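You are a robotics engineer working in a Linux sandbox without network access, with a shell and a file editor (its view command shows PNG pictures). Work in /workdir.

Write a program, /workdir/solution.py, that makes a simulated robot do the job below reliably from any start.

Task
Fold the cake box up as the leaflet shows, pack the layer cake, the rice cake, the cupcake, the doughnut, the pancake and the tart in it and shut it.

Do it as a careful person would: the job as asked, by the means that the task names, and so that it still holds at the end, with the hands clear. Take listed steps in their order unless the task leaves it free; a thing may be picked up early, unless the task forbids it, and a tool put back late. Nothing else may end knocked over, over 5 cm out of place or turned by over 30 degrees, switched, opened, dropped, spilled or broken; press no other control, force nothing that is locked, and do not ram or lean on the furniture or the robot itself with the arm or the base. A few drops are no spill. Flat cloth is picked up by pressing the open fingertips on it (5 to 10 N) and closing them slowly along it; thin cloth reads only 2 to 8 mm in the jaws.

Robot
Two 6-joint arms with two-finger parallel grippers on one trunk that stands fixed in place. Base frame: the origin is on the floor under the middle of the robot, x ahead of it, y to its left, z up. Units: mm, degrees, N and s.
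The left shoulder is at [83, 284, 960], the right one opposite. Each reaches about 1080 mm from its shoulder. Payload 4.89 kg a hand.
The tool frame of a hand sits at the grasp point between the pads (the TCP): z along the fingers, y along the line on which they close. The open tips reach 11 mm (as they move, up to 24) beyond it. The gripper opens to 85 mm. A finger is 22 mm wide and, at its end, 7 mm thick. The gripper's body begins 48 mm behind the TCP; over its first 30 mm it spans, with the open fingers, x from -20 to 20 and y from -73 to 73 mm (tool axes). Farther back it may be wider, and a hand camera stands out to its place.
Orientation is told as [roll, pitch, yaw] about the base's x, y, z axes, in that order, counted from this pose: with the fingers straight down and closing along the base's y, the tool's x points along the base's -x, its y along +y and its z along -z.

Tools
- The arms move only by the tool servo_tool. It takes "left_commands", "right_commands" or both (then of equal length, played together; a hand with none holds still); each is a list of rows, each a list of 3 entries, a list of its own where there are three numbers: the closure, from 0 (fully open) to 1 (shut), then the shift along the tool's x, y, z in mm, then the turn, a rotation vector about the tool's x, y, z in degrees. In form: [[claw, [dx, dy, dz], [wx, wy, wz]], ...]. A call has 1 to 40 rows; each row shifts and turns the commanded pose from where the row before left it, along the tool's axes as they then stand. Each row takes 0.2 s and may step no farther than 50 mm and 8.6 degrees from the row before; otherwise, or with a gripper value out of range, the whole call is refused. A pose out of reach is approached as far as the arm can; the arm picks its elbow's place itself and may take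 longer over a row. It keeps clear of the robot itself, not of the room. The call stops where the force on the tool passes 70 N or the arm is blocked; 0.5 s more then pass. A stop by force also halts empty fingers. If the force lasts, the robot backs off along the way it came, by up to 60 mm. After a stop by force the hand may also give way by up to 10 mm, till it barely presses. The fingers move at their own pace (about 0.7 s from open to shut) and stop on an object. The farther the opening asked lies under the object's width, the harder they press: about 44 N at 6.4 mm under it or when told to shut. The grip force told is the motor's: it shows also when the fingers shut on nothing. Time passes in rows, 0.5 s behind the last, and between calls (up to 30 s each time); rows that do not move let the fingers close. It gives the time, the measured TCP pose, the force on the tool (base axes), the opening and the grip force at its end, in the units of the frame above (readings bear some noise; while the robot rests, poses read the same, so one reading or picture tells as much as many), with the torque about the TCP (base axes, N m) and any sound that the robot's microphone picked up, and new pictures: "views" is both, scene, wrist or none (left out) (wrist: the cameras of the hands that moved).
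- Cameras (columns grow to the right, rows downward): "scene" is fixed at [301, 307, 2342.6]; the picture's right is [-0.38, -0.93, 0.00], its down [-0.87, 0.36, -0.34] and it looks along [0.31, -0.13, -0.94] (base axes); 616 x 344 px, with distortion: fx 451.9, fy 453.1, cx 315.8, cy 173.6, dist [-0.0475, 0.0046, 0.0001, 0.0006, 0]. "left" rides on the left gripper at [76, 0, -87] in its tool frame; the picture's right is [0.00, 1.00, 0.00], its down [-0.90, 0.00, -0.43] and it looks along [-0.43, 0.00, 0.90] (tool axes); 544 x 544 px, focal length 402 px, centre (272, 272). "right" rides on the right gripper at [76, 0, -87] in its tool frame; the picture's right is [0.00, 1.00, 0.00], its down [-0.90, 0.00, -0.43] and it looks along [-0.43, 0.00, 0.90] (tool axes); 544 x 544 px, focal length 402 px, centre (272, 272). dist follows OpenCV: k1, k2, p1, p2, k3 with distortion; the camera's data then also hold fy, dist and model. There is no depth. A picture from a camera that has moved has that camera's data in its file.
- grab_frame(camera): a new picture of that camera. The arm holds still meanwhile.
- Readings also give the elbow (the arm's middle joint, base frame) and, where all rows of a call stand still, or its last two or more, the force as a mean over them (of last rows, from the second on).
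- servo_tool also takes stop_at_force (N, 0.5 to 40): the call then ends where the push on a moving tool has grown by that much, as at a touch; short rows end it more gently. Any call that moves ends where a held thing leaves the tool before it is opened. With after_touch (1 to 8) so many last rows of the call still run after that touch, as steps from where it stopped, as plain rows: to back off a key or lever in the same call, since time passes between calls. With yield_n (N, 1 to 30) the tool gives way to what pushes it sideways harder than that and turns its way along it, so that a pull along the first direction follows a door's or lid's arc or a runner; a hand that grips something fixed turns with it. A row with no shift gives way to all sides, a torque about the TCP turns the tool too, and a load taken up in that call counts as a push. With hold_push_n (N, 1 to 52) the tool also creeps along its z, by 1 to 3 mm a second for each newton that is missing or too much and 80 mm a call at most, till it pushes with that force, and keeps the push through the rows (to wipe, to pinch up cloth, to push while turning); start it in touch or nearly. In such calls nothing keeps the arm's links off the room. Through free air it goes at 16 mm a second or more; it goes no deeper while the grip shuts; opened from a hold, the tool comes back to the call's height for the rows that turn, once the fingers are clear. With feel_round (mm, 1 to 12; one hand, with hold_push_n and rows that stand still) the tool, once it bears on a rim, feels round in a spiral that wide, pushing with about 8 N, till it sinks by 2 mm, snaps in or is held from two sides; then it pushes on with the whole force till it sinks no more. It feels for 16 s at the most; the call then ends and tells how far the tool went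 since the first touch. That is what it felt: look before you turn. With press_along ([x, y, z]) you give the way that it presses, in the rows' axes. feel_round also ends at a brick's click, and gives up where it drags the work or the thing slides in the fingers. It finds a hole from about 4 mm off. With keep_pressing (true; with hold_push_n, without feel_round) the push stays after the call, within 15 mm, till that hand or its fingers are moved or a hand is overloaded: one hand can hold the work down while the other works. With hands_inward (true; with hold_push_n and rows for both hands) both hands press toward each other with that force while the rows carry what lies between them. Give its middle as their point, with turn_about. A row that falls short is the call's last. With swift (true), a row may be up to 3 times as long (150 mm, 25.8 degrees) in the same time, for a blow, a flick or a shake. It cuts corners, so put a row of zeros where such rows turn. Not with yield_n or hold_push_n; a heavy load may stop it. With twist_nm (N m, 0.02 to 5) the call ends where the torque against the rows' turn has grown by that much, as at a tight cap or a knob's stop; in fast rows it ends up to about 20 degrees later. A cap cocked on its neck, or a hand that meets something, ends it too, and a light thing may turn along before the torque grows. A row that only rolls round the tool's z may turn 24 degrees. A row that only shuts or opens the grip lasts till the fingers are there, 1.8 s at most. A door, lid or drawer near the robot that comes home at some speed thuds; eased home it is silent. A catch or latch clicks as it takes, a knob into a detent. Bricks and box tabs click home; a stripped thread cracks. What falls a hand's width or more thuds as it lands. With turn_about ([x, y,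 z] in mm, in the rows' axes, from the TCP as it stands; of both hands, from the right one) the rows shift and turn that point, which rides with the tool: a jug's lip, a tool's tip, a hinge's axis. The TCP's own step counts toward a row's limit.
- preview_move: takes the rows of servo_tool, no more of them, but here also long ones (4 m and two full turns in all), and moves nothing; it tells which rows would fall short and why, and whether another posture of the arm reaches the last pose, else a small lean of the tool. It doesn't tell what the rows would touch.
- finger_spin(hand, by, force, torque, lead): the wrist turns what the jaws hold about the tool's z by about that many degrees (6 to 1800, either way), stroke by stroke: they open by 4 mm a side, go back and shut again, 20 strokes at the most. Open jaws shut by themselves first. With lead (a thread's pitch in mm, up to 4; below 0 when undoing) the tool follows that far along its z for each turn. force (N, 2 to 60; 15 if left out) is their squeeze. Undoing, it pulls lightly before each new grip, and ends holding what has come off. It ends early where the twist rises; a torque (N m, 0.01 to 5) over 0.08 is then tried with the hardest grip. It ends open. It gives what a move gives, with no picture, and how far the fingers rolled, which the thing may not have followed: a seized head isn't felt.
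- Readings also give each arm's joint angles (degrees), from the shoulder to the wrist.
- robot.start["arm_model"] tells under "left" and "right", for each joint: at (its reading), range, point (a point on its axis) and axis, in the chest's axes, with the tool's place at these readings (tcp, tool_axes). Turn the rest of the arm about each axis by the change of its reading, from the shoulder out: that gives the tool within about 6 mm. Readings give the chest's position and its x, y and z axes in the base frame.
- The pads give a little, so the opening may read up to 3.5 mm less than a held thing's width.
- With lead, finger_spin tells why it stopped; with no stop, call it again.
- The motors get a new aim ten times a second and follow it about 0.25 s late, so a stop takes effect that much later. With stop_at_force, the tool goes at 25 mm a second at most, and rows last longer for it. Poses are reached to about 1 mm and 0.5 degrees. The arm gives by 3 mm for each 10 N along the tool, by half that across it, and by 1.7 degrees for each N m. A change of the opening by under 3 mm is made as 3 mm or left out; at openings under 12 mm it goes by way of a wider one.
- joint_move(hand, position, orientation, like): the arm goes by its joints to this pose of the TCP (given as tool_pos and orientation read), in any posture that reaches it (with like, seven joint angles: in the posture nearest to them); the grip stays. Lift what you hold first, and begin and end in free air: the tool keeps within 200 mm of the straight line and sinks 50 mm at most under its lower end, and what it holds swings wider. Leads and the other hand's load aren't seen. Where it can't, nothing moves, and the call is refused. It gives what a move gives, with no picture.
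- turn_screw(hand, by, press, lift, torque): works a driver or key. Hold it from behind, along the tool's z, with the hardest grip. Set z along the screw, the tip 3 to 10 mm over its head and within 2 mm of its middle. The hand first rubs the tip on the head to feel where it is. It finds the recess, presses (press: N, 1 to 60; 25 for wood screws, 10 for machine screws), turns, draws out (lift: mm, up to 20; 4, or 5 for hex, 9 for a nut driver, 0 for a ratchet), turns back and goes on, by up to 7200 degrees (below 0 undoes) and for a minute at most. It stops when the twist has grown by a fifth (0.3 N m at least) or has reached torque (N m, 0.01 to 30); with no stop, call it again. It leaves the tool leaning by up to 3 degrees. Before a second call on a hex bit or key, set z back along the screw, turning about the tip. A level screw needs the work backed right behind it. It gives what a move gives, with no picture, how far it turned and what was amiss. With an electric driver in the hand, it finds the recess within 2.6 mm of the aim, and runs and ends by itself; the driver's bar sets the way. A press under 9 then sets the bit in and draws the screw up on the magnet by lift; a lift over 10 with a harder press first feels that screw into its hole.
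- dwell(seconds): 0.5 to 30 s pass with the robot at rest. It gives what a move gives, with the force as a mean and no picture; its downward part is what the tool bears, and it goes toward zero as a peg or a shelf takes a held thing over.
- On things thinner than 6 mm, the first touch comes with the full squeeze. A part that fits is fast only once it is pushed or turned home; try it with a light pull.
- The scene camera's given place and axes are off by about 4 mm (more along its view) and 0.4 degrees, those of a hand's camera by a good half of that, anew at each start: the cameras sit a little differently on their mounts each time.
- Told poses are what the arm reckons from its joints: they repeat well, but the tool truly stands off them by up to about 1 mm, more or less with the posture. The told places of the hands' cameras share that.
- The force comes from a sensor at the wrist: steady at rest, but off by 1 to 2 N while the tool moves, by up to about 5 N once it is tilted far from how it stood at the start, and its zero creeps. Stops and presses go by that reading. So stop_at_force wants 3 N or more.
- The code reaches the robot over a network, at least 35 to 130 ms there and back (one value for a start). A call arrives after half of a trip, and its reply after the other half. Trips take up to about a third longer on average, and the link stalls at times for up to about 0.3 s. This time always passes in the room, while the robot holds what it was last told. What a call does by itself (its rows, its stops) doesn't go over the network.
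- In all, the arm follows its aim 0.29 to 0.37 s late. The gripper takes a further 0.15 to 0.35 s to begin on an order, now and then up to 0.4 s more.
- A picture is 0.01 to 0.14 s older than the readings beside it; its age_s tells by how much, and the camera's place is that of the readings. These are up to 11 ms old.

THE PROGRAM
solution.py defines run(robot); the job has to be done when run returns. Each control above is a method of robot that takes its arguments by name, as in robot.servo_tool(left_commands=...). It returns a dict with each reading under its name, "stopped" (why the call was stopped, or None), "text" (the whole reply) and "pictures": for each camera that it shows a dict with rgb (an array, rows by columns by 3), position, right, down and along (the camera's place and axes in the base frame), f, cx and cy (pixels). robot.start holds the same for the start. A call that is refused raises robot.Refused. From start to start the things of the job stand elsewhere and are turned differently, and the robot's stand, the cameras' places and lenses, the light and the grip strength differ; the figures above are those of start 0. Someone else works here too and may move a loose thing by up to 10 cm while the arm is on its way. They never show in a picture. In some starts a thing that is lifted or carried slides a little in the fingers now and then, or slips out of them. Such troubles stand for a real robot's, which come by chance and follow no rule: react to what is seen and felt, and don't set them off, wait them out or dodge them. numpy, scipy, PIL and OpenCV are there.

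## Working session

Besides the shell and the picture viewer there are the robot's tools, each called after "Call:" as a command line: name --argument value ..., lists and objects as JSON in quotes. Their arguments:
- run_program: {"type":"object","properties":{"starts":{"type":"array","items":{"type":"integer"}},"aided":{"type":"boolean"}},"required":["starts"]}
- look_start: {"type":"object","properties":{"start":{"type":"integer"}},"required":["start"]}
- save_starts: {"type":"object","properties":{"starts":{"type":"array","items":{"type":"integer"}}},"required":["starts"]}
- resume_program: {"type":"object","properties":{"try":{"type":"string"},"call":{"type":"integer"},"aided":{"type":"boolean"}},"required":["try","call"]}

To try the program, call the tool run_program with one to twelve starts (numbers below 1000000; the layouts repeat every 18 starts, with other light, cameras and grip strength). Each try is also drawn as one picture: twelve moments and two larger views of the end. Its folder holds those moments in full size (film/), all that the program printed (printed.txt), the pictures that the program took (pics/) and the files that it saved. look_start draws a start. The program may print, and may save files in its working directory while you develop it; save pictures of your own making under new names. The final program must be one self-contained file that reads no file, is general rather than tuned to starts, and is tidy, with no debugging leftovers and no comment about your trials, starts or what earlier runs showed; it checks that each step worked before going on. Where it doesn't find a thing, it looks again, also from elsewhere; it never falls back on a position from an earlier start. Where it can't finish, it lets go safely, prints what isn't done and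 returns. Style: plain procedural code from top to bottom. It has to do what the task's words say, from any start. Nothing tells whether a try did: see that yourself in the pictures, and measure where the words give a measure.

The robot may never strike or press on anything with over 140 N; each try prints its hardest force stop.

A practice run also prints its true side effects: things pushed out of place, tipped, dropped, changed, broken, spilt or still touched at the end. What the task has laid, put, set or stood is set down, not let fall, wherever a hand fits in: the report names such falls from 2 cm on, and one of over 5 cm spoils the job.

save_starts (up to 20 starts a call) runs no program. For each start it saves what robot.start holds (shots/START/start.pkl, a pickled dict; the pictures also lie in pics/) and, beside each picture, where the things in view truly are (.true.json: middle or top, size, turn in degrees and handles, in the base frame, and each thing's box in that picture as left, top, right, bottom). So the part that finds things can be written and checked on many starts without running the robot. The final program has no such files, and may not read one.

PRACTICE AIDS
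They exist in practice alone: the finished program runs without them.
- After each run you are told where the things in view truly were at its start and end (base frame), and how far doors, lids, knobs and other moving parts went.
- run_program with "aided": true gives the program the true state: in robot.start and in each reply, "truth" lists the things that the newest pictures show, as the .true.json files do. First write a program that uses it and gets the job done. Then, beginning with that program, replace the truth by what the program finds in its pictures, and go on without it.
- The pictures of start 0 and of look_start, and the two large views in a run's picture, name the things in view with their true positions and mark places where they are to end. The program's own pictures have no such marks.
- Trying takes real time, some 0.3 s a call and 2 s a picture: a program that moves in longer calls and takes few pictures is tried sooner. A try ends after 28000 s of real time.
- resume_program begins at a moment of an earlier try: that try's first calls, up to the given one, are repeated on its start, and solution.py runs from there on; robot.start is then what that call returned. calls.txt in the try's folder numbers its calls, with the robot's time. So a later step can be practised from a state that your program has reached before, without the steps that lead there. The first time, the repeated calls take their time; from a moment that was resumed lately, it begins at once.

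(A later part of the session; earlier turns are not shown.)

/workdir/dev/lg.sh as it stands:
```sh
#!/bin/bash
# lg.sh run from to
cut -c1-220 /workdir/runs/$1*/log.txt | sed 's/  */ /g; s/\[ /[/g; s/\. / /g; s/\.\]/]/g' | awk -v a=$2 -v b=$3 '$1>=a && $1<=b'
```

```bash
cd /workdir && dev/lg.sh 049_start8 322 352; tail -30 runs/049_start8/trace.txt | cut -c1-250; cat runs/049_start8/states.txt | cut -c1-400; ls runs/049_start8 runs/049_start8/film
```

```text
322 705.5 locate/look_over_ [806 -76 0] F[-15.3 -49.6 292 ][-0.4 -0.3 0.4] g84.8/0.1 L[-15.5 210.2 292.4][-0.3 0.3 -0.5] g84.8/0.0 fw=89 iw=89 llw=98 l=10 lf=-13 rfe=90 rlw=98 wt=90
325 706.8 locate/look_over_ [806 -76 0] F[-15.5 -49.8 292.1][-0.2 -0.4 0.5] g84.8/0.1 L[-15.7 210.3 292.3][-0.6 0.4 -0.3] g84.8/0.2 fw=89 iw=89 llw=98 l=10 lf=-13 rfe=90 rlw=98 wt=90
328 709.6 shut_lid/tip_lid_ov [806 -76 0] F[-1.2 -89.5 20.1][0.6 0.5 2.3] g0.0/18.1 L[-15.5 209.8 292.1][-0.8 0.2 -0.1] g84.8/0.1 fw=89 iw=89 lfe=90 ls=89 rbe=99 rfe=90 rs=90 wt=90
329 713.1 shut_lid/tip_lid_ov [806 -81 0] F[-0.8 -91.6 20.3][1 -1.9 3.3] g0.0/17.7 L[-0 255.7 50.3][0.4 4.2 0.3] g0.0/20.1 fw=90 iw=89 lfe=90 l=18 lf=-79 rfe=90 rlw=98 wt=90
330 716.6 shut_lid/tip_lid_ov [806 -79 0] F[-1.2 -89.8 20.4][0.3 0.4 3.1] g0.0/17.9 L[0.4 88.7 107.2][-0.5 1.6 1 ] g0.0/20.6 fw=89 iw=89 lfe=90 l=31 lf=-69 rfe=90 rlw=98 wt=90
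331 720.7 shut_lid/tip_lid_ov [806 -80 0] F[-1.2 -90.1 20.5][0.4 -0.7 2.9] g0.0/18.1 L[0.4 40.2 76.5][1 1.2 2.8] g0.0/19.6 bw=91 fw=89 iw=89 lfe=90 l=56 rbe=99 rfe=90 wt=90
332 726.3 shut_lid/tip_lid_ov [806 -79 0] F[-1.3 -89.8 20.4][0.1 0.4 3 ] g0.0/18.5 L[0.1 60.8 56.8][1 1 1.4] g61.6/1.0 bw=91 fw=89 iw=89 lfe=90 l=54 rbe=98 rfe=90 wt=90
333 727.6 shut_lid/tip_lid_ov [806 -79 0] F[-1.2 -89.8 20.4][0.4 0.3 2.9] g0.0/18.1 L[0.4 60.1 52 ][-0.2 1.3 2.2] g59.2/1.1 bw=91 fw=89 iw=89 lfe=90 l=64 rbe=98 rfe=90 wt=90
334 728.8 shut_lid/tip_lid_ov [806 -79 0] F[-1.1 -140.1 19.8][0.4 1.2 3 ] g0.0/17.9 L[0.3 60.2 51.8][-0.7 2.4 1.3] g58.8/1.0 bw=91 fw=89 iw=89 lbe=93 l=64 rbe=98 rfe=90 wt=90
335 732.2 shut_lid/tuck_flap [806 -79 0] F[-0.3 -149.9 75.7][-0.1 -0.3 0.1] g0.0/18.3 L[0.4 60.2 51.9][-0.6 1.2 1.6] g58.8/0.6 bw=91 fw=89 iw=89 lbe=93 l=64 lf=-68 rbe=98 wt=90
336 738.9 shut_lid/tuck_flap [806 -79 0] F[-0.6 -78.2 69 ][-0.5 -0.8 0.6] g0.0/18.3 L[0.4 60.1 51.8][-0.9 1.3 1.5] g58.8/0.3 bw=91 fw=89 iw=89 lbe=93 l=64 lf=-68 rbe=98 wt=90
337 740.0 shut_lid/tuck_flap [806 -80 0] F[-0.5 -82.1 66.9][-0.6 0 0.3] g0.0/18.1 L[0.5 59.4 49.5][-0.3 2.5 2.4] g59.2/0.9 bw=91 fw=89 iw=89 lbe=93 l=68 lf=-71 rbe=98 wt=90
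338 741.3 shut_lid/tuck_flap [806 -80 0] F[-0.7 -82.6 58.6][0.1 -1.1 0.8] g0.0/18.6 L[0.5 59.1 47.4][2 1.2 2.2] g59.2/0.7 bw=91 fw=89 iw=89 lbe=93 l=73 lf=-81 rbe=98 wt=90
339 742.9 shut_lid/tuck_flap [806 -80 0] F[-0.9 -83 58.4][-0.6 -2.9 -0.6] g0.0/18.1 L[0.5 58.7 48.6][-1.8 2.8 6.7] g57.2/2.1 bw=91 fw=89 iw=89 lbe=93 l=74 lf=-82 rbe=98 wt=90
340 744.2 shut_lid/tuck_flap [806 -80 0] F[-0.9 -98.1 58.6][-1.1 -0.3 0.3] g0.0/18.0 L[0.6 57.9 45.8][0.1 0.4 2.2] g56.4/0.7 bw=91 fw=89 iw=89 lbe=93 l=78 lf=-68 rbe=98 wt=90
341 745.7 shut_lid/tuck_flap [807 -77 0] F[-0.5 -59.5 91.1][-0 -4.6 2.5] g0.0/18.4 L[0.4 59.3 45.6][0.6 2.1 1.6] g56.4/0.6 bw=86 fw=89 iw=89 lbe=89 l=83 lf=-129 rbe=89 wt=90
342 749.8 shut_lid/tuck_flap [807 -76 0] F[-0.2 -60.2 57.9][-2.1 -5.4 16.5] g0.0/15.4 L[0.1 59 45.2][0.6 3.2 -0.9] g56.8/1.9 bw=88 fw=89 iw=89 lbe=89 l=95 lf=-140 rbe=89 wt=90
343 751.1 tuck_flap/let_go [807 -76 0] F[-0.1 -60.3 57.7][-1.7 -6.7 15.8] g0.0/15.1 L[-0.4 110.8 141.2][0.3 -0.4 -1.1] g56.0/0.0 fw=89 iw=89 lfe=90 l=96 lf=-140 rfe=90 rlw=98 wt=90
344 754.6 shut_lid/tuck_flap [806 -71 0] F[-0.7 -59.4 61.3][-0 -1.7 2.9] g0.0/14.6 L[0.1 110.5 141 ][0.2 -0.2 -1.1] g56.0/0.1 fw=89 iw=89 lfe=90 l=95 lf=-129 rfe=90 rlw=98 wt=90
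345 755.9 tuck_flap/let_go [806 -67 0] F[-0.5 -88 166.5][-0.4 0.3 1.2] g0.0/18.0 L[0 110.5 141 ][0.4 -0.1 -1 ] g56.0/0.0 bw=57 lbe=89 llw=98 l=58 lf=-83 rbe=89 rlw=98 wt=90
346 761.5 shut_lid/wait [806 -67 0] F[-0.5 -87.8 167 ][-0.2 0.2 1.4] g0.0/18.2 L[0 110.5 141 ][0.4 -0.3 -1 ] g56.0/0.0 bw=56 lbe=89 llw=98 l=58 lf=-83 rbe=89 rlw=98 wt=90
347 763.6 shut_lid/lid_is_shu [806 -67 0] F[-0.5 -87.7 167 ][-0.1 -0.1 1.2] g0.0/18.3 L[-15.4 330.5 292.6][0 0.4 -0.5] g85.2/0.0 fw=89 iw=89 lfe=90 l=58 lf=-82 rfe=90 rlw=98 wt=90
348 766.9 shut_lid/lid_is_shu [806 -67 0] F[-3.9 -99.7 242.1][-0.7 -0.8 0.2] g85.2/0.0 L[-15.6 330.2 292.4][0.1 0.5 0 ] g85.2/0.0 fw=89 iw=89 lfe=90 l=58 lf=-82 rfe=90 rlw=98 wt=90
350 768.6 shut_lid/lid_is_shu [806 -67 0] F[-3.9 40.5 242.5][-0.6 -0.9 0.2] g85.2/0.0 L[-15.6 330.5 292.5][-0.2 0.9 0.1] g85.2/0.2 bw=53 lbe=89 llw=98 l=58 lf=-82 rbe=89 rlw=98 wt=90
352 770.5 locate/look_over_ [806 -67 0] F[-15.2 -49.9 292.4][-0.8 -0.3 0.2] g85.2/0.1 L[-15.4 210.4 292.3][-0.4 0.5 -0.4] g85.2/0.1 fw=89 iw=89 llw=98 l=58 lf=-82 rfe=90 rlw=98 wt=90
locate #283 tray [804.8 -77.   -0.1] err[-1.2 -1.  -0.1] 0.94 
  seen dough [803.8 -38.2   0. ] err[-3.2  1.8] yaw0 0.95
pack_cake #283 doughnut true(array([ 2.2,  0.2, 13. ]), 0, 0.0)
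  seen panca [ 808.9 -346.   165. ] err[ 1.9 -1. ] yaw0 0.94
  holding sq1.1 seen0.16 gap27.6/27.3
pick #292 pancake F (array([ 49., -33.,   9.]), np.float64(15.7)) gap27.6 sq0.0
  holding sq1.5 seen0.00 gap27.6/27.3
locate #303 tray [804.6 -76.7   0. ] err[-1.4 -0.7  0. ] 0.88 
  seen panca [ 851.6 -108.7    0. ] err[-0.4  0.3] yaw0 0.90
pack_cake #303 pancake true(array([-1.6,  0.7, 14. ]), 0, -180.0)
  seen tart [870.9 332.    0. ] err[-2.1  0. ] yaw15 0.82
  holding sq1.1 seen0.22 gap41.6/41.3
pick #312 tart L (array([-53.,  30.,  12.]), np.float64(18.5)) gap41.6 sq0.0
  holding sq1.7 seen0.23 gap41.6/41.3
locate #324 tray [804.7 -76.9   0. ] err[-1.3 -0.9  0. ] 0.91 
  seen tart [751.7 -44.9   0. ] err[-1.3  2.1] yaw11 0.76
pack_cake #324 tart true(array([ 1.3, -0.1, 14. ]), 0, 11.0)
locate #327 tray [804.6 -76.5   0. ] err[-1.4 -0.5  0. ] 0.90 
tip_lid_o #334 bw=91 fw=89 iw=89 lbe=93 l=64 rbe=98 rfe=90 wt=90
tuck_flap #345 bw=57 lbe=89 llw=98 l=58 lf=-83 rbe=89 rlw=98 wt=90
lid_is_sh #351 False (34, np.float64(0.4594574130608581)) bw=53 lbe=89 llw=98 l=58 lf=-82 rbe=89 rlw=98 wt=90
locate #354 tray [804.8 -67.3  -0.2] err[-1.2 -0.3 -0.2] 0.68 
tip_lid_o #361 bw=73 fw=89 iw=89 lbe=129 l=59 rbe=133 rfe=90 wt=90
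tuck_flap #373 bw=53 lbe=93 llw=98 l=58 lf=-82 rbe=99 rlw=98 wt=90
lid_is_sh #379 False (15, np.float64(0.7038668224228579)) bw=53 lbe=93 llw=98 l=58 lf=-82 rbe=99 rlw=98 wt=90
locate #382 tray [803.8 -74.9  -0.3] err[-3.2 15.1 -0.3] 0.55 
tip_lid_o #389 bw=73 fw=89 iw=89 lbe=125 l=58 rbe=129 rfe=90 wt=90
tuck_flap #401 bw=56 lbe=89 llw=98 l=59 lf=-84 rbe=90 rlw=98 wt=90
lid_is_sh #407 False (50, np.float64(0.5214082624124547)) bw=53 llw=98 l=59 lf=-84 rbe=90 rlw=98 rs=92 wt=90
withdraw #409 bw=53 llw=98 l=59 lf=-84 rbe=90 rlw=98 rs=92 wt=90
STATE after slide_blank call 31 t None {'side': -1, 'edge': 699.9, 'box': [743.0, -66.8, -0.9], 'mount': {'left': [1.12, -2.51, 1.21, 0.01, 0.17, 0.1], 'right': [0.81, 0.29, 0.66, -0.3, -0.05, -0.2]}, 'table': {'left': [119.0, 76.0, 44.0], 'right': [128.0, 89.0, 58.0]}}
STATE after fold_sides_and_ears call 87 t 197.1 {'side': -1, 'edge': 699.9, 'box': [746.7, -65.2, -1.9], 'mount': {'left': [1.12, -2.51, 1.21, 0.01, 0.17, 0.1], 'right': [0.81, 0.29, 0.66, -0.3, -0.05, -0.2]}, 'table': {'left': [119.0, 76.0, 44.0], 'right': [128.0, 89.0, 58.0]}}
STATE after lock_front call 124 t 293.9 {'side': -1, 'edge': 699.9, 'box': [749.0, -67.4, -2.0], 'mount': {'left': [1.12, -2.51, 1.21, 0.01, 0.17, 0.1], 'right': [0.81, 0.29, 0.66, -0.3, -0.05, -0.2]}, 'table': {'left': [119.0, 76.0, 44.0], 'right': [128.0, 89.0, 58.0]}}
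STATE after crease_wings_and_flap call 160 t 387.0 {'side': -1, 'edge': 699.9, 'box': [751.5, -67.9, -2.2], 'mount': {'left': [1.12, -2.51, 1.21, 0.01, 0.17, 0.1], 'right': [0.81, 0.29, 0.66, -0.3, -0.05, -0.2]}, 'table': {'left': [119.0, 76.0, 44.0], 'right': [128.0, 89.0, 58.0]}}
STATE after raise_lid call 187 t 462.7 {'side': -1, 'edge': 699.9, 'box': [752.7, -74.5, -2.2], 'mount': {'left': [1.12, -2.51, 1.21, 0.01, 0.17, 0.1], 'right': [0.81, 0.29, 0.66, -0.3, -0.05, -0.2]}, 'table': {'left': [119.0, 76.0, 44.0], 'right': [128.0, 89.0, 58.0]}}
STATE after push_onto_table call 196 t None {'side': -1, 'edge': 699.9, 'box': [804.5, -76.7, -0.0], 'mount': {'left': [1.12, -2.51, 1.21, 0.01, 0.17, 0.1], 'right': [0.81, 0.29, 0.66, -0.3, -0.05, -0.2]}, 'table': {'left': [119.0, 76.0, 44.0], 'right': [128.0, 89.0, 58.0]}}
STATE after pack_cakes call 324 t None {'side': -1, 'edge': 699.9, 'box': [804.7, -76.9, 0.0], 'mount': {'left': [1.12, -2.51, 1.21, 0.01, 0.17, 0.1], 'right': [0.81, 0.29, 0.66, -0.3, -0.05, -0.2]}, 'table': {'left': [119.0, 76.0, 44.0], 'right': [128.0, 89.0, 58.0]}}
runs/049_start8:
calls.txt
film
film.png
log.txt
pics
printed.txt
solution.py
states.txt
trace.txt
views.pkl

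runs/049_start8/film:
00_0s.png
01_40s.png
02_64s.png
03_111s.png
04_166s.png
05_208s.png
06_294s.png
07_375s.png
08_524s.png
09_726s.png
10_808s.png
11_914s.png
```

```bash
cd /workdir && ls runs/048_start0; dev/lg.sh 048_start0 335 372
```

```text
calls.txt
film
film.png
log.txt
pics
printed.txt
solution.py
states.txt
trace.txt
views.pkl
335 758.1 locate/look_over_ [706 -57 0] F[-15.8 -49.4 292.5][0.7 0.3 -0.2] g85/0.1 L[-15.1 209.2 291.1][-0.7 0.2 0.4] g85/0.1 fw=89 iw=87 llw=100 ls=90 lf=48 rlw=99 wt=92
338 759.5 locate/look_over_ [706 -57 0] F[-15.6 -49.3 292.6][0.6 0.3 -0.7] g85/0.0 L[-15.1 209.9 291.3][-0.4 0.2 0.3] g85/0.0 fw=89 iw=87 llw=100 ls=90 lf=48 rlw=99 wt=92
341 762.5 shut_lid/tip_lid_ov [706 -57 0] F[-0.3 -90 21 ][-1.3 -2 -1.8] g0/35.0 L[-15.1 210 291.3][-0.1 -0.1 0.3] g85/0.0 fw=89 iw=87 lbe=97 ls=90 lf=48 rs=89 wt=92
342 766.1 shut_lid/tip_lid_ov [706 -57 0] F[-0 -90 21.1][-0.9 -1.1 -1.1] g0/35.2 L[-0.2 254.4 48.5][0.5 -0.5 1 ] g0/33.9 fw=89 iw=87 llw=100 lf=48 rlw=99 rs=89 wt=92
343 769.7 shut_lid/tip_lid_ov [706 -60 0] F[0.1 -90.2 21.1][-1.2 -1.7 -1.2] g0/35.8 L[0.5 87.7 104.9][0.3 0.5 1.1] g0/33.8 bw=85 fw=89 iw=87 llw=100 l=5 lf=48 rlw=99 wt=92
344 773.8 shut_lid/tip_lid_ov [706 -60 0] F[0.1 -90.9 21.2][-1.3 -4 -1.3] g0/35.6 L[-0.3 39.8 76.1][0.7 1.3 3.8] g0/34.0 bw=91 fw=89 iw=87 lbe=97 llw=100 l=56 lf=48 wt=92
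345 778.8 shut_lid/tip_lid_ov [706 -60 0] F[-0.4 -90 21.2][-0.8 -2.2 -1.4] g0/35.0 L[0.2 61.3 56.7][0.3 1.2 2.9] g62/0.8 bw=91 fw=89 iw=87 lbe=97 l=54 lf=48 rbe=95 wt=92
346 780.1 shut_lid/tip_lid_ov [706 -60 0] F[-0.4 -90 21.2][-1.3 -1.5 -1.2] g0/35.5 L[-0.2 60 51.8][2.1 -0.4 4.1] g59/1.3 bw=91 fw=89 iw=87 lbe=97 l=64 lf=48 rbe=95 wt=92
347 781.2 shut_lid/tip_lid_ov [706 -60 0] F[-0.3 -139.9 20.9][-1.4 -1.5 -1.4] g0/35.6 L[-0.4 60.1 51.5][1.4 1.2 3.2] g59/0.3 bw=91 fw=89 iw=87 lbe=97 l=64 lf=48 rbe=95 wt=92
348 784.5 shut_lid/tuck_flap [706 -60 0] F[-0.6 -150.1 76.2][0.1 -0.1 -0.3] g0/34.6 L[-0.4 59.9 51.6][1.6 0.1 2.9] g59/0.9 bw=91 fw=89 iw=87 lbe=97 l=64 lf=48 rbe=95 wt=92
349 791.3 shut_lid/tuck_flap [706 -60 0] F[-0.2 -79 69.6][0.6 -3.6 -0.2] g0/33.7 L[-0.2 61 54.6][-2.4 3.6 9.7] g60/3.2 bw=91 fw=89 iw=87 lbe=97 l=59 lf=103 rbe=95 wt=92
350 792.5 shut_lid/tuck_flap [706 -60 0] F[-0 -82.2 67.8][0.3 -1.9 -0.2] g0/34.2 L[-0.2 59.7 51 ][-2.6 3.8 8.6] g60/2.7 bw=91 fw=89 iw=87 lbe=97 l=66 lf=104 rbe=95 wt=92
351 793.9 shut_lid/tuck_flap [706 -60 0] F[0.1 -83.6 58.8][0.9 -2 -0.3] g0/34.3 L[-0.2 59.2 50.1][0.4 1.1 9.8] g58/3.2 bw=91 fw=89 iw=87 lbe=97 l=69 lf=103 rbe=95 wt=92
352 794.8 shut_lid/tuck_flap [706 -60 0] F[-0.2 -83.8 58.8][0.4 -2.9 0 ] g0/34.2 L[-0 58.8 47.8][0.7 1.8 8.3] g57/2.2 bw=91 fw=89 iw=87 lbe=97 l=74 lf=103 rbe=95 wt=92
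353 796.1 shut_lid/tuck_flap [706 -60 0] F[-0.3 -98 59.2][-0.2 0.5 -0.6] g0/35.5 L[0 59 47.3][0.8 1.5 7.2] g57/2.3 bw=90 fw=89 iw=87 lbe=97 l=75 lf=96 rbe=95 wt=92
354 797.8 shut_lid/tuck_flap [706 -60 0] F[0 -58.3 91.1][-0.6 -1.3 -0.8] g0/35.6 L[-0.2 58.8 46.5][2.1 1.2 6.1] g57/1.5 bw=90 fw=89 iw=87 lbe=97 l=76 lf=96 rbe=95 wt=92
355 801.9 shut_lid/tuck_flap [706 -60 0] F[-0.2 -59.3 50.4][0.1 -0.8 -0.2] g0/33.6 L[-0.3 57.9 44.6][1.1 -0.4 1.4] g57/0.0 bw=88 fw=89 iw=87 lbe=89 l=94 lf=86 rbe=89 wt=92
356 803.3 tuck_flap/let_go [706 -60 0] F[-0.1 -59.1 50.3][0.1 -0.2 -0.3] g0/35.7 L[-0.7 111.4 140.6][0.7 -0.9 1.3] g57/0.2 fw=89 iw=87 llw=99 l=94 lf=86 rlw=99 rs=89 wt=92
357 806.8 shut_lid/tuck_flap [706 -60 0] F[0.3 -58.5 59.9][-0.6 -0.4 -0.9] g0/35.4 L[-0.8 111.1 140.4][0.7 -0.8 1.2] g57/0.1 fw=89 iw=87 llw=99 l=94 lf=86 rlw=99 rs=90 wt=92
358 808.1 tuck_flap/let_go [706 -60 0] F[0.4 -86.5 166.7][-0.4 -0.3 -0.6] g0/35.3 L[-0.8 110.8 140.4][-0.1 -0.3 0.9] g57/0.0 bw=88 fw=89 iw=87 lbe=89 l=94 lf=86 rbe=89 wt=92
359 813.7 shut_lid/wait [706 -60 0] F[0.4 -86.2 166.4][-0.1 -0.2 -0.7] g0/35.5 L[-0.8 110.9 140.4][-0 -0.4 1 ] g57/0.1 bw=88 fw=89 iw=87 lbe=89 l=94 lf=86 rbe=89 wt=92
360 815.9 shut_lid/lid_is_shu [706 -60 0] F[0.5 -86.1 166.5][-0.3 0.1 -1 ] g0/35.2 L[-17 331.6 291.1][0.2 0.6 -0.1] g85/0.0 fw=89 iw=87 llw=99 l=94 lf=86 rlw=99 rs=90 wt=92
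361 819.2 shut_lid/lid_is_shu [706 -60 0] F[-3.4 -99.6 242.4][0 0.2 -0.9] g85/0.1 L[-16.9 331.2 291 ][0 0.4 -0.2] g85/0.1 fw=89 iw=87 llw=99 ls=90 l=94 lf=86 rlw=99 wt=92
363 821.0 shut_lid/lid_is_shu [706 -60 0] F[-4.1 40.7 242 ][0.5 -0.7 -0.4] g85/0.1 L[-17 331.4 291 ][0 0 0.7] g85/0.2 bw=88 lbe=89 llw=99 ls=90 l=94 rbe=89 rlw=99 wt=92
```

```bash
cd /workdir && dev/lg.sh 049_start8 148 198 | cut -c1-210
```

```text
148 361.6 crease_win/crease [753 -67 -2] F[0.3 173.8 7.3][-4.6 -1.8 40 ] g32.4/6.2 L[122.4 227.3 70 ][-0 0.2 -0.8] g0.0/17.5 lbe=85 llw=98 rbe=88 rlw=98 rs=90
149 362.9 bore/wait [753 -67 -2] F[0.3 173.8 7.3][-4.6 -1.9 40.1] g32.4/5.7 L[122.5 227.4 70.2][-0.3 -0.2 -1.1] g0.0/18.1 lbe=85 llw=98 rbe=88 rlw=98 rs=90
150 366.6 crease/pry_up [753 -67 -2] F[0.4 173.8 7.3][-4.5 -1.5 39.9] g32.4/6.1 L[-0.4 339.9 10 ][-0 0.4 0.2] g0.0/18.0 lbe=85 llw=98 rbe=88 rlw=98
151 368.3 pry_up/touch [753 -67 -2] F[0.4 173.8 7.3][-4.4 -1.8 40.2] g32.4/5.9 L[-0.5 339.7 0.1][-0.3 0.6 1.4] g0.0/17.5 lbe=85 llw=98 rbe=88 rlw=98
152 370.3 pry_up/touch [753 -67 -2] F[0.4 173.8 7.3][-4.1 -1.5 40.5] g32.4/6.1 L[-0.3 334.1 0 ][-0.1 0.4 0.7] g0.0/17.9 lbe=85 llw=98 rbe=88 rlw=98 rs=90
153 374.8 crease/pry_up [753 -68 -2] F[0.4 173.7 7.3][-3.7 -4.1 40 ] g32.4/5.9 L[0.2 325.5 24.5][-1.2 17.4 5.6] g0.0/14.8 lbe=85 llw=98 lf=38 rbe=88 rlw=98 rs=90
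154 375.9 crease/pry_up [753 -68 -2] F[0.4 173.7 7.3][-3.7 -4.3 40.1] g32.4/6.4 L[0.1 340.7 21.7][-0.3 0.5 -0.2] g0.0/18.1 lbe=85 llw=98 lf=14 rbe=88 rlw=98
155 380.2 crease_win/crease [753 -68 -2] F[0.4 173.7 7.3][-3.7 -3.9 39.7] g32.4/6.5 L[-0.4 293.6 32.1][0.9 4.6 -0.6] g0.0/15.4 lbe=85 llw=98 lf=93 rbe=88 rlw=98 rs=90
156 381.2 crease/wait [753 -68 -2] F[0.4 173.7 7.3][-3.7 -3.9 40.2] g32.4/6.5 L[-0.4 293.4 32.1][0.6 4.7 -0.9] g0.0/15.3 lbe=85 llw=98 lf=93 rbe=88 rlw=98 rs=90
157 383.5 crease_win/crease [753 -68 -2] F[0.4 173.7 7.3][-3.6 -3.5 40 ] g32.4/5.6 L[0.4 309.2 69.9][-0.1 0.1 -0.7] g0.0/17.5 lbe=85 llw=98 lf=48 rbe=88 rlw=98 rs=90
158 384.9 bore/wait [753 -68 -2] F[0.4 173.7 7.3][-4 -3.7 40 ] g32.4/6.5 L[0.5 309.3 69.9][-0.3 -0 -0.6] g0.0/18.0 lbe=85 llw=98 lf=48 rbe=88 rlw=98 rs=90
159 386.1 crease_win/let_go [753 -70 -2] F[-2.3 123.5 74.7][0.2 0.4 1.8] g29.6/0.0 L[1.4 309.6 69.3][0.3 0.3 0.4] g0.0/18.2 lbe=85 llw=98 lf=48 rbe=88 rlw=98 rs=90
160 387.0 crease_win/let_go [753 -70 -2] F[0.9 120.4 87.1][-0.3 0.4 1.3] g29.6/0.0 L[1.3 309.9 69.3][0.2 0.2 0.2] g0.0/17.4 lbe=85 llw=98 lf=48 rbe=88 rlw=98 rs=90
161 390.4 locate/look_over_ [753 -70 -2] F[-15.8 -50.6 292.5][-0.4 0.1 0.3] g84.4/0.2 L[-14.3 209.8 291.3][0.8 0.1 -1.2] g85.2/0.1 fw=89 iw=89 lfe=90 lf=48 rfe=90 rlw=98 rs=90 wt=90
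164 394.0 raise_lid/hold [753 -70 -2] F[0.1 -50.2 57.6][0.4 0.1 1.9] g30.4/0.0 L[-14.2 212.9 291.1][0.2 0.3 -1 ] g85.2/0.1 fw=89 iw=89 lfe=90 ls=89 rbe=88 rfe=90 rs=90 wt=90
165 397.3 hold/touch [753 -70 -2] F[0.5 -23.6 8.2][0.7 1.1 2.8] g30.4/0.2 L[-13.9 212.8 290.9][0 -0.1 -0.9] g85.2/0.2 fw=89 iw=89 lfe=90 ls=89 rbe=88 rfe=90 rs=90 wt=90
166 399.2 raise_lid/hold [753 -70 -2] F[0.7 -23.8 7.6][-5.7 -0.2 39.4] g32.0/7.2 L[-15 213 291.8][0.2 0.6 -0.7] g85.2/0.0 fw=89 iw=89 lfe=90 ls=89 rbe=88 rfe=90 rs=90 wt=90
168 401.8 raise_lid/fold_ear [753 -70 -2] F[1.1 -23.8 7.6][-5.5 -0.4 39.6] g32.0/7.4 L[63.4 107.6 14 ][0.5 1.3 0 ] g0.0/20.3 fw=89 iw=89 lbe=85 lfe=90 rfe=90 rs=90 wt=90
169 405.2 raise_lid/fold_ear [753 -70 -2] F[1.1 -23.8 7.6][-5.3 -0.2 39.5] g32.0/7.1 L[71.1 49.2 22.3][-0.9 1 0.2] g0.0/20.3 fw=89 iw=89 lbe=157 lfe=90 ls=89 rfe=90 wt=90
170 410.8 fold_ear/wait [753 -70 -2] F[1.1 -23.8 7.6][-5.6 -0.1 39.3] g31.6/7.1 L[71.1 49.4 22.4][-1.1 1.3 -0.1] g0.0/20.2 fw=89 iw=89 lbe=157 lfe=90 ls=89 rfe=90 wt=90
171 413.1 raise_lid/fold_ear [753 -70 -2] F[1.1 -23.8 7.6][-4.8 0.2 39.1] g31.6/6.8 L[65.7 111.2 86 ][-0.1 0.4 -0.8] g0.0/20.2 fw=89 iw=89 lbe=93 lfe=90 ls=89 rfe=90 rs=90 wt=90
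172 414.4 bore/wait [753 -70 -2] F[1.1 -23.8 7.6][-5.1 0.2 39.3] g31.6/6.9 L[65.5 111.3 85.7][-0 0.4 -0.6] g0.0/20.5 fw=89 iw=89 lbe=93 lfe=90 ls=89 rfe=90 rs=90 wt=90
173 416.5 raise_lid/fold_ear [753 -70 -2] F[1.1 -23.8 7.6][-5.6 0.1 39.5] g31.6/6.2 L[-64.7 108.1 13.5][-0.1 0.4 0 ] g0.0/20.0 fw=89 iw=89 lfe=90 rbe=88 rfe=90 rs=90 wt=90
174 420.0 raise_lid/fold_ear [753 -70 -2] F[1.1 -23.8 7.6][-5 -0.2 39.8] g31.6/6.9 L[-72.9 49.3 23 ][1.5 0.9 -0.2] g0.0/20.0 fw=89 iw=89 lfe=90 ls=89 rbe=166 rfe=90 rs=90 wt=90
175 425.6 fold_ear/wait [753 -70 -2] F[1.1 -23.8 7.6][-5.6 0.2 39.8] g31.6/6.4 L[-72.9 49.4 22.9][1.2 0.7 0 ] g0.0/19.9 fw=89 iw=89 lfe=90 ls=89 rbe=166 rfe=90 rs=90 wt=90
176 428.8 raise_lid/fold_ear [753 -70 -2] F[1.1 -23.8 7.6][-5.4 0.1 39.9] g31.6/6.4 L[-67 110.4 85.4][-0.3 0.1 -1.1] g0.0/20.0 fw=89 iw=89 lfe=90 ls=89 rbe=99 rfe=90 rs=90 wt=90
177 430.1 bore/wait [753 -70 -2] F[1.1 -23.8 7.6][-5.3 0.3 39.8] g31.6/6.1 L[-67.1 110.2 85.2][-0.2 0.3 -1.4] g0.0/20.3 fw=89 iw=89 lfe=90 ls=89 rbe=99 rfe=90 rs=90 wt=90
178 433.7 raise_lid/reach_unde [753 -70 -2] F[1.1 -23.8 7.6][-5.5 -0 39.7] g31.6/6.3 L[-83.3 332.4 17.1][0.1 0.5 0.4] g0.0/20.2 fw=89 iw=89 lfe=90 ls=89 lf=48 rfe=90 rs=90 wt=90
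179 435.6 reach_unde/touch [753 -70 -2] F[1.1 -23.8 7.6][-5.4 -0.1 40 ] g31.6/6.5 L[-83.3 332 -11.5][-0.5 -0 0.3] g0.0/19.9 fw=89 iw=89 lfe=90 ls=89 lf=48 rfe=90 rs=90 wt=90
180 438.7 raise_lid/reach_unde [754 -72 -2] F[1.1 -24 7.4][-2.9 -4.8 39 ] g31.2/5.2 L[-84.3 280.7 -3.5][-3.8 20.7 0.7] g0.0/20.2 fw=89 iw=89 lfe=90 lf=46 rfe=90 rlw=98 rs=90 wt=90
181 447.2 raise_lid [758 -76 -4] F[1.5 -24.1 7 ][-1.2 -9.4 38.1] g32.0/6.8 L[-77.4 76 173.8][-4.9 2.3 0.3] g0.0/20.5 fw=89 iw=89 lfe=90 lf=-64 rfe=90 rlw=98 rs=90 wt=90
182 452.8 raise_lid/wait [758 -76 -4] F[1.5 -24.1 7 ][-1.2 -9 38.2] g32.0/6.2 L[-77.1 75.7 173.9][-3.8 2.3 0.3] g0.0/19.9 fw=89 iw=89 lfe=90 lf=-64 rfe=90 rlw=98 rs=90 wt=90
183 457.8 raise_lid [758 -75 -4] F[1.5 -24.1 7.2][-1.9 -7.6 38.2] g32.0/6.1 L[-74.9 336.9 96.9][-0.1 0.1 -0.7] g0.0/20.5 fw=89 iw=89 lfe=90 ls=89 lf=-13 rfe=90 rs=90 wt=90
184 459.3 raise_lid [758 -75 -4] F[1.5 -24 7.3][-1.3 -7 38.2] g32.0/6.6 L[-74.7 337.1 227.5][-0.1 0.6 -0.9] g0.0/19.4 fw=89 iw=89 lfe=90 ls=89 rbe=99 rfe=90 rs=90 wt=90
185 460.7 bore/wait [758 -75 -4] F[1.5 -24 7.3][-1.7 -6.7 38.1] g32.0/7.0 L[-75 336.9 227.1][0.1 0.4 -1 ] g0.0/20.0 fw=89 iw=89 lfe=90 ls=89 rbe=99 rfe=90 rs=90 wt=90
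186 461.8 raise_lid/let_go [758 -76 -4] F[-1.7 -67.1 69.2][0.1 0.4 1.4] g28.8/0.0 L[-74.1 337 226.2][0.2 0.4 -1 ] g0.0/20.1 fw=89 iw=89 lfe=90 ls=89 rbe=99 rfe=90 rs=90 wt=90
187 462.7 raise_lid/let_go [758 -76 -4] F[0.5 -75 87.6][0.1 0.3 1.6] g28.8/0.0 L[-74.3 337 226.4][-0.1 0.9 -0.7] g0.0/20.5 fw=89 iw=89 lfe=90 ls=89 lf=-13 rfe=90 rs=90 wt=90
188 466.0 locate/look_over_ [758 -76 -4] F[-16.4 -50 292.1][-1.1 -0.8 -0.2] g84.4/0.0 L[-15.6 210.7 292.6][-1 0.7 0 ] g85.2/0.0 fw=89 iw=89 llw=98 l=10 lf=-13 rfe=90 rlw=98 wt=90
191 468.4 push_onto_ [758 -76 -4] F[-125.1 7.9 21.7][-0.3 -0.5 0.2] g84.4/0.0 L[-25 211.8 292.7][-0.2 0.3 -0.5] g85.2/0.0 bw=17 fw=89 iw=89 rbe=99 rfe=90 rlw=98 rs=90 wt=90
192 471.2 push_onto_ [806 -76 0] F[-59.5 3.6 22 ][-0.8 -0.8 0 ] g84.4/0.0 L[-25 211.8 292.7][-0.2 0.3 -0.2] g85.2/0.1 bw=17 fw=89 iw=89 rbe=99 rfe=90 rlw=98 rs=90 wt=90
193 472.5 push_onto_ [806 -76 0] F[-125.7 7.7 99.8][-0.1 0.1 0 ] g84.4/0.2 L[-60.5 212.9 292.6][-0.4 0.1 -0.2] g85.2/0.0 bw=17 fw=89 iw=89 rbe=99 rfe=90 rlw=98 rs=90 wt=90
194 475.5 locate/look_over_ [806 -76 0] F[-16.6 -50.8 292 ][-0.5 -0.8 -0.7] g84.4/0.1 L[-15.9 210.6 292.5][-0.3 0.3 -0.2] g85.2/0.1 fw=89 iw=89 llw=98 l=10 lf=-13 rfe=90 rlw=98 wt=90
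197 478.1 find_cake/survey [806 -76 0] F[-144.2 -303.9 389.1][-1.5 -0 0.2] g84.4/0.2 L[-143.9 458 389.4][0.1 0.2 -0.9] g85.2/0.1 lf=-13 rfe=90 rlw=98 wt=90
```

```bash
cd /workdir && for r in 048_start0 049_start2 049_start6 046_start1; do echo $r; grep -n "raise_lid\|reach_unde" runs/$r/log.txt | tail -12 | cut -d: -f2- | sed 's/  */ /g; s/\[ /[/g; s/\. / /g; s/\.\]/]/g' | cut -c1-200; done
```

```text
048_start0
049_start2
174 417.0 raise_lid/fold_ear [704 -115 -1] F[1.4 -24.2 7.5][-7.9 1.1 41.2] g32.8/6.9 L[-64 108.2 12.3][-0.2 0.4 0.9] g0.0/19.7 fw=89 iw=87 lfe=90 ls=90 rbe=87 rfe=90 wt=92
175 420.5 raise_lid/fold_ear [704 -115 -1] F[1.4 -24.2 7.5][-7 0.9 40.8] g32.8/7.1 L[-72.1 49.6 21.2][0.3 0.1 0.5] g0.0/19.5 fw=89 iw=87 lfe=90 ls=90 rbe=163 rfe=90 rs=90 wt=92
177 428.3 raise_lid/fold_ear [704 -115 -1] F[1.4 -24.2 7.5][-6.6 0.7 40.6] g32.8/7.2 L[-66.1 111 84.4][-0.1 -0.5 -0.2] g0.0/19.1 fw=89 iw=87 lfe=90 ls=90 rbe=97 rfe=90 rs=90 wt=92
179 432.4 raise_lid/reach_unde [704 -115 -1] F[1.4 -24.2 7.6][-5.6 0.7 40.4] g32.4/6.1 L[-78.6 332.6 17.5][2.2 -2.7 -1.4] g0.0/19.7 fw=89 iw=87 lfe=90 ls=90 lf=48 rfe=90 rs=90 wt=92
180 434.2 reach_unde/touch [704 -115 -1] F[1.4 -24.2 7.6][-5.7 0.8 40.5] g32.4/6.4 L[-78 332.7 -11.9][2.1 -2.9 -1.1] g0.0/20.2 fw=89 iw=87 lfe=90 ls=90 lf=48 rfe=90 rs=90 wt=92
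181 437.3 raise_lid/reach_unde [706 -121 0] F[1.6 -24.6 6.7][-4.1 -12 37.9] g34.0/8.4 L[-80.1 286 -4.6][-3.5 24.3 -0.9] g0.0/19.2 fw=89 iw=87 lfe=90 lf=66 rfe=90 rlw=100 rs=90 wt=92
182 446.7 raise_lid [707 -140 0] F[1.5 -24.5 -22.2][-1.4 -0.2 7.5] g88.0/0.0 L[-69.5 69.2 170.7][2.4 -1.7 -1.3] g0.0/19.7 fw=89 iw=87 l=11 lf=48 rfe=90 rlw=100 rs=90 wt=92
183 452.2 raise_lid/wait [707 -140 0] F[1.5 -24.5 -22.2][-1.1 -0.1 7.1] g88.0/0.1 L[-69.7 68.7 171 ][2 -1.9 -1.7] g0.0/19.1 fw=89 iw=87 l=9 lf=48 rfe=90 rlw=100 rs=90 wt=92
184 457.1 raise_lid [707 -140 0] F[1.5 -24.5 -22.2][-1.2 -1.2 7.3] g88.0/0.1 L[-71.8 338.2 97 ][2.1 -3.1 -2.2] g0.0/18.9 fw=89 iw=87 lfe=90 ls=90 rbe=97 rfe=90 rs=90 wt=92
185 458.6 raise_lid [707 -140 0] F[1.5 -24.5 -22.1][-0.9 0.1 7 ] g88.0/0.1 L[-72.9 337.1 226.4][2.6 -3.3 -2.3] g0.0/19.5 fw=89 iw=87 lfe=90 ls=90 rbe=97 rfe=90 rs=90 wt=92
187 461.1 raise_lid/let_go [707 -140 0] F[0.9 -63.5 41.9][-0.8 0.8 -0.4] g32.4/0.3 L[-72.4 337 226 ][2.5 -3.1 -2.6] g0.0/19.3 fw=89 iw=87 lfe=90 ls=90 rbe=97 rfe=90 rs=90 wt=92
188 462.1 raise_lid/let_go [707 -140 0] F[4.8 -78.4 87.6][-1.1 0.9 -0.6] g29.5/0.2 L[-72.6 336.9 226.1][2.2 -3.2 -2.5] g0.0/19.4 fw=89 iw=87 lfe=90 ls=90 rbe=97 rfe=90 rs=90 wt=92
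049_start6
174 423.1 raise_lid/fold_ear [652 -65 0] F[2 -23.7 7.3][-4.3 1.4 40 ] g33.2/5.3 L[-63.8 107.2 13.6][-0.4 0.9 0.6] g0.0/16.1 fw=89 iw=85 lfe=90 ls=90 rbe=88 rfe=90 wt=94
175 426.7 raise_lid/fold_ear [652 -65 0] F[2 -23.7 7.3][-3.7 1.5 39.5] g33.2/5.5 L[-71.6 48.9 22.6][0.4 -0.1 0 ] g0.0/16.0 fw=89 iw=85 lfe=90 ls=90 rbe=163 rfe=90 rs=90 wt=94
177 434.6 raise_lid/fold_ear [652 -65 0] F[2 -23.7 7.3][-3.5 1 39 ] g33.2/6.0 L[-65.6 110.3 85.5][-0.5 0.2 -0.1] g0.0/15.9 fw=89 iw=85 lfe=90 ls=90 rbe=96 rfe=90 rs=90 wt=94
179 438.7 raise_lid/reach_unde [652 -65 0] F[2 -23.7 7.3][-3.4 1.6 38.7] g33.2/5.7 L[-71.4 332.7 17.4][0.6 1.6 1.1] g0.0/16.3 fw=89 iw=85 lfe=90 ls=90 lf=49 rfe=90 rs=90 wt=94
180 440.7 reach_unde/touch [652 -65 0] F[2 -23.7 7.3][-3.7 1.1 39.9] g33.2/5.5 L[-70.7 331.9 -11.5][0.3 1.1 0.4] g0.0/15.6 fw=89 iw=85 lfe=90 ls=90 lf=49 rfe=90 rs=90 wt=94
181 444.7 raise_lid/reach_unde [654 -73 0] F[2.2 -24.1 6 ][-4.6 -13.4 38.7] g37.1/10.1 L[-73.4 284.6 -2.8][-4.1 26.5 0.7] g0.0/16.0 fw=89 iw=85 lfe=90 lf=65 rfe=90 rlw=98 rs=90 wt=94
182 453.3 raise_lid [656 -89 1] F[2.2 -24 -20.9][-0.3 2 9.7] g87.8/0.1 L[-63.3 68.9 172.3][-0 2.4 -0.7] g0.0/16.3 fw=89 iw=85 l=11 lf=49 rfe=90 rlw=98 rs=90 wt=94
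183 458.9 raise_lid/wait [656 -89 1] F[2.2 -24 -20.9][-0.3 1.6 9.6] g87.8/0.1 L[-63.3 69 172.4][0.1 1.9 -0.1] g0.0/16.1 fw=89 iw=85 l=10 lf=49 rfe=90 rlw=98 rs=90 wt=94
184 463.8 raise_lid [656 -89 1] F[2.2 -24 -20.8][-0.5 0.9 9.9] g87.8/0.1 L[-65.5 337.9 96.4][-0.4 0.9 -0.1] g0.0/15.9 fw=89 iw=85 lfe=90 ls=90 rbe=96 rfe=90 rs=90 wt=94
185 465.4 raise_lid [656 -89 1] F[2.2 -24 -20.8][-0.3 1.7 9.9] g87.8/0.0 L[-65.8 338.7 226.6][-0 1.4 0.2] g0.0/16.4 fw=89 iw=85 lfe=90 ls=90 rbe=96 rfe=90 rs=90 wt=94
187 467.9 raise_lid/let_go [656 -89 1] F[1.2 -65.6 47.6][0.1 0.6 0.3] g32.5/0.7 L[-65.3 338.5 226.2][-0.2 1.2 -0.2] g0.0/16.3 fw=89 iw=85 lfe=90 ls=90 rbe=96 rfe=90 rs=90 wt=94
188 469.1 raise_lid/let_go [656 -89 1] F[4 -79.6 87.9][-0.4 0.7 0.1] g29.7/0.0 L[-65.4 338.4 226.2][-0.1 1.8 0 ] g0.0/16.1 fw=89 iw=85 lfe=90 ls=90 rbe=96 rfe=90 rs=90 wt=94
046_start1
173 416.3 raise_lid/fold_ear [653 -66 -1] F[1.6 -24.6 7.5][-7.8 0.1 39.5] g32/6.6 L[-65.1 107.3 13.5][-1.1 0.2 1 ] g0/21.6 fw=89 iw=86 lfe=90 rbe=87 rfe=90 rs=90 wt=94
174 419.8 raise_lid/fold_ear [654 -66 -1] F[1.6 -24.6 7.5][-7 -0.2 38.9] g32/6.6 L[-72.8 48.9 22.5][0.6 1 0.1] g0/21.8 fw=89 iw=86 lfe=90 ls=90 rbe=166 rfe=90 rs=90 wt=94
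176 427.7 raise_lid/fold_ear [654 -67 -1] F[1.6 -24.6 7.6][-6.1 -0.6 38.6] g32/6.3 L[-66.8 110.5 85.6][-0.8 -0.1 0.6] g0/21.8 fw=89 iw=86 lfe=90 ls=90 rbe=98 rfe=90 rs=90 wt=94
178 431.8 raise_lid/reach_unde [654 -67 -1] F[1.6 -24.6 7.6][-7.1 -0.8 39.2] g32/6.7 L[-76.5 332.4 16.6][-0.4 0.5 0.1] g0/21.8 fw=89 iw=86 lfe=90 ls=90 lf=49 rfe=90 rs=90 wt=94
179 433.8 reach_unde/touch [654 -67 -1] F[1.6 -24.6 7.6][-6.9 -0.4 39 ] g32/6.4 L[-76.8 332.5 -12.1][0.9 1 0.3] g0/21.6 fw=89 iw=86 lfe=90 ls=90 lf=49 rfe=90 rs=90 wt=94
180 437.8 raise_lid/reach_unde [656 -74 0] F[1.9 -24.9 7 ][-4.9 -15.4 38.4] g32/8.7 L[-77.9 286.1 -3.2][-5 28.3 1.3] g0/21.2 fw=89 iw=86 lfe=90 lf=66 rfe=90 rlw=100 rs=90 wt=94
181 446.3 raise_lid [659 -81 0] F[2.2 -24.9 5.7][-0.6 -14.3 38.4] g35/11.9 L[-71 73.9 172.5][1 0.9 0.2] g0/21.3 fw=89 iw=86 lfe=90 lf=49 rfe=90 rlw=100 rs=90 wt=94
182 451.9 raise_lid/wait [659 -81 0] F[2.2 -24.9 5.8][-0.8 -13.9 39 ] g35/12.2 L[-71.1 73.7 172.7][0.8 1 0.4] g0/21.7 fw=89 iw=86 lfe=90 lf=49 rfe=90 rlw=100 rs=90 wt=94
183 456.9 raise_lid [659 -81 0] F[2.2 -24.9 5.8][-1.1 -14 38.9] g35/11.7 L[-68.3 337 96.2][0.2 0.1 -0.3] g0/21.5 fw=89 iw=86 lfe=90 ls=90 rbe=98 rfe=90 rs=90 wt=94
184 458.4 raise_lid [659 -81 0] F[2.2 -24.9 5.7][-0.1 -12.4 38.3] g35/11.8 L[-67.2 336.7 226.9][-0.4 0.5 -0.4] g0/21.4 fw=89 iw=86 lfe=90 ls=90 rbe=98 rfe=90 rs=90 wt=94
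186 460.9 raise_lid/let_go [658 -82 0] F[-2.4 -55.8 50.9][-1.6 -1.4 -0.4] g28/0.1 L[-66.3 336.3 225.8][0.1 0.3 -0.2] g0/21.5 fw=89 iw=86 lfe=90 ls=90 rbe=98 rfe=90 rs=90 wt=94
187 462.1 raise_lid/let_go [658 -82 0] F[2 -75 88.2][-1.8 -1.5 -0.4] g28/0.0 L[-66.2 336.4 225.8][0.1 0.1 -0.3] g0/21.5 fw=89 iw=86 lfe=90 ls=90 lf=49 rfe=90 rs=90 wt=94
```

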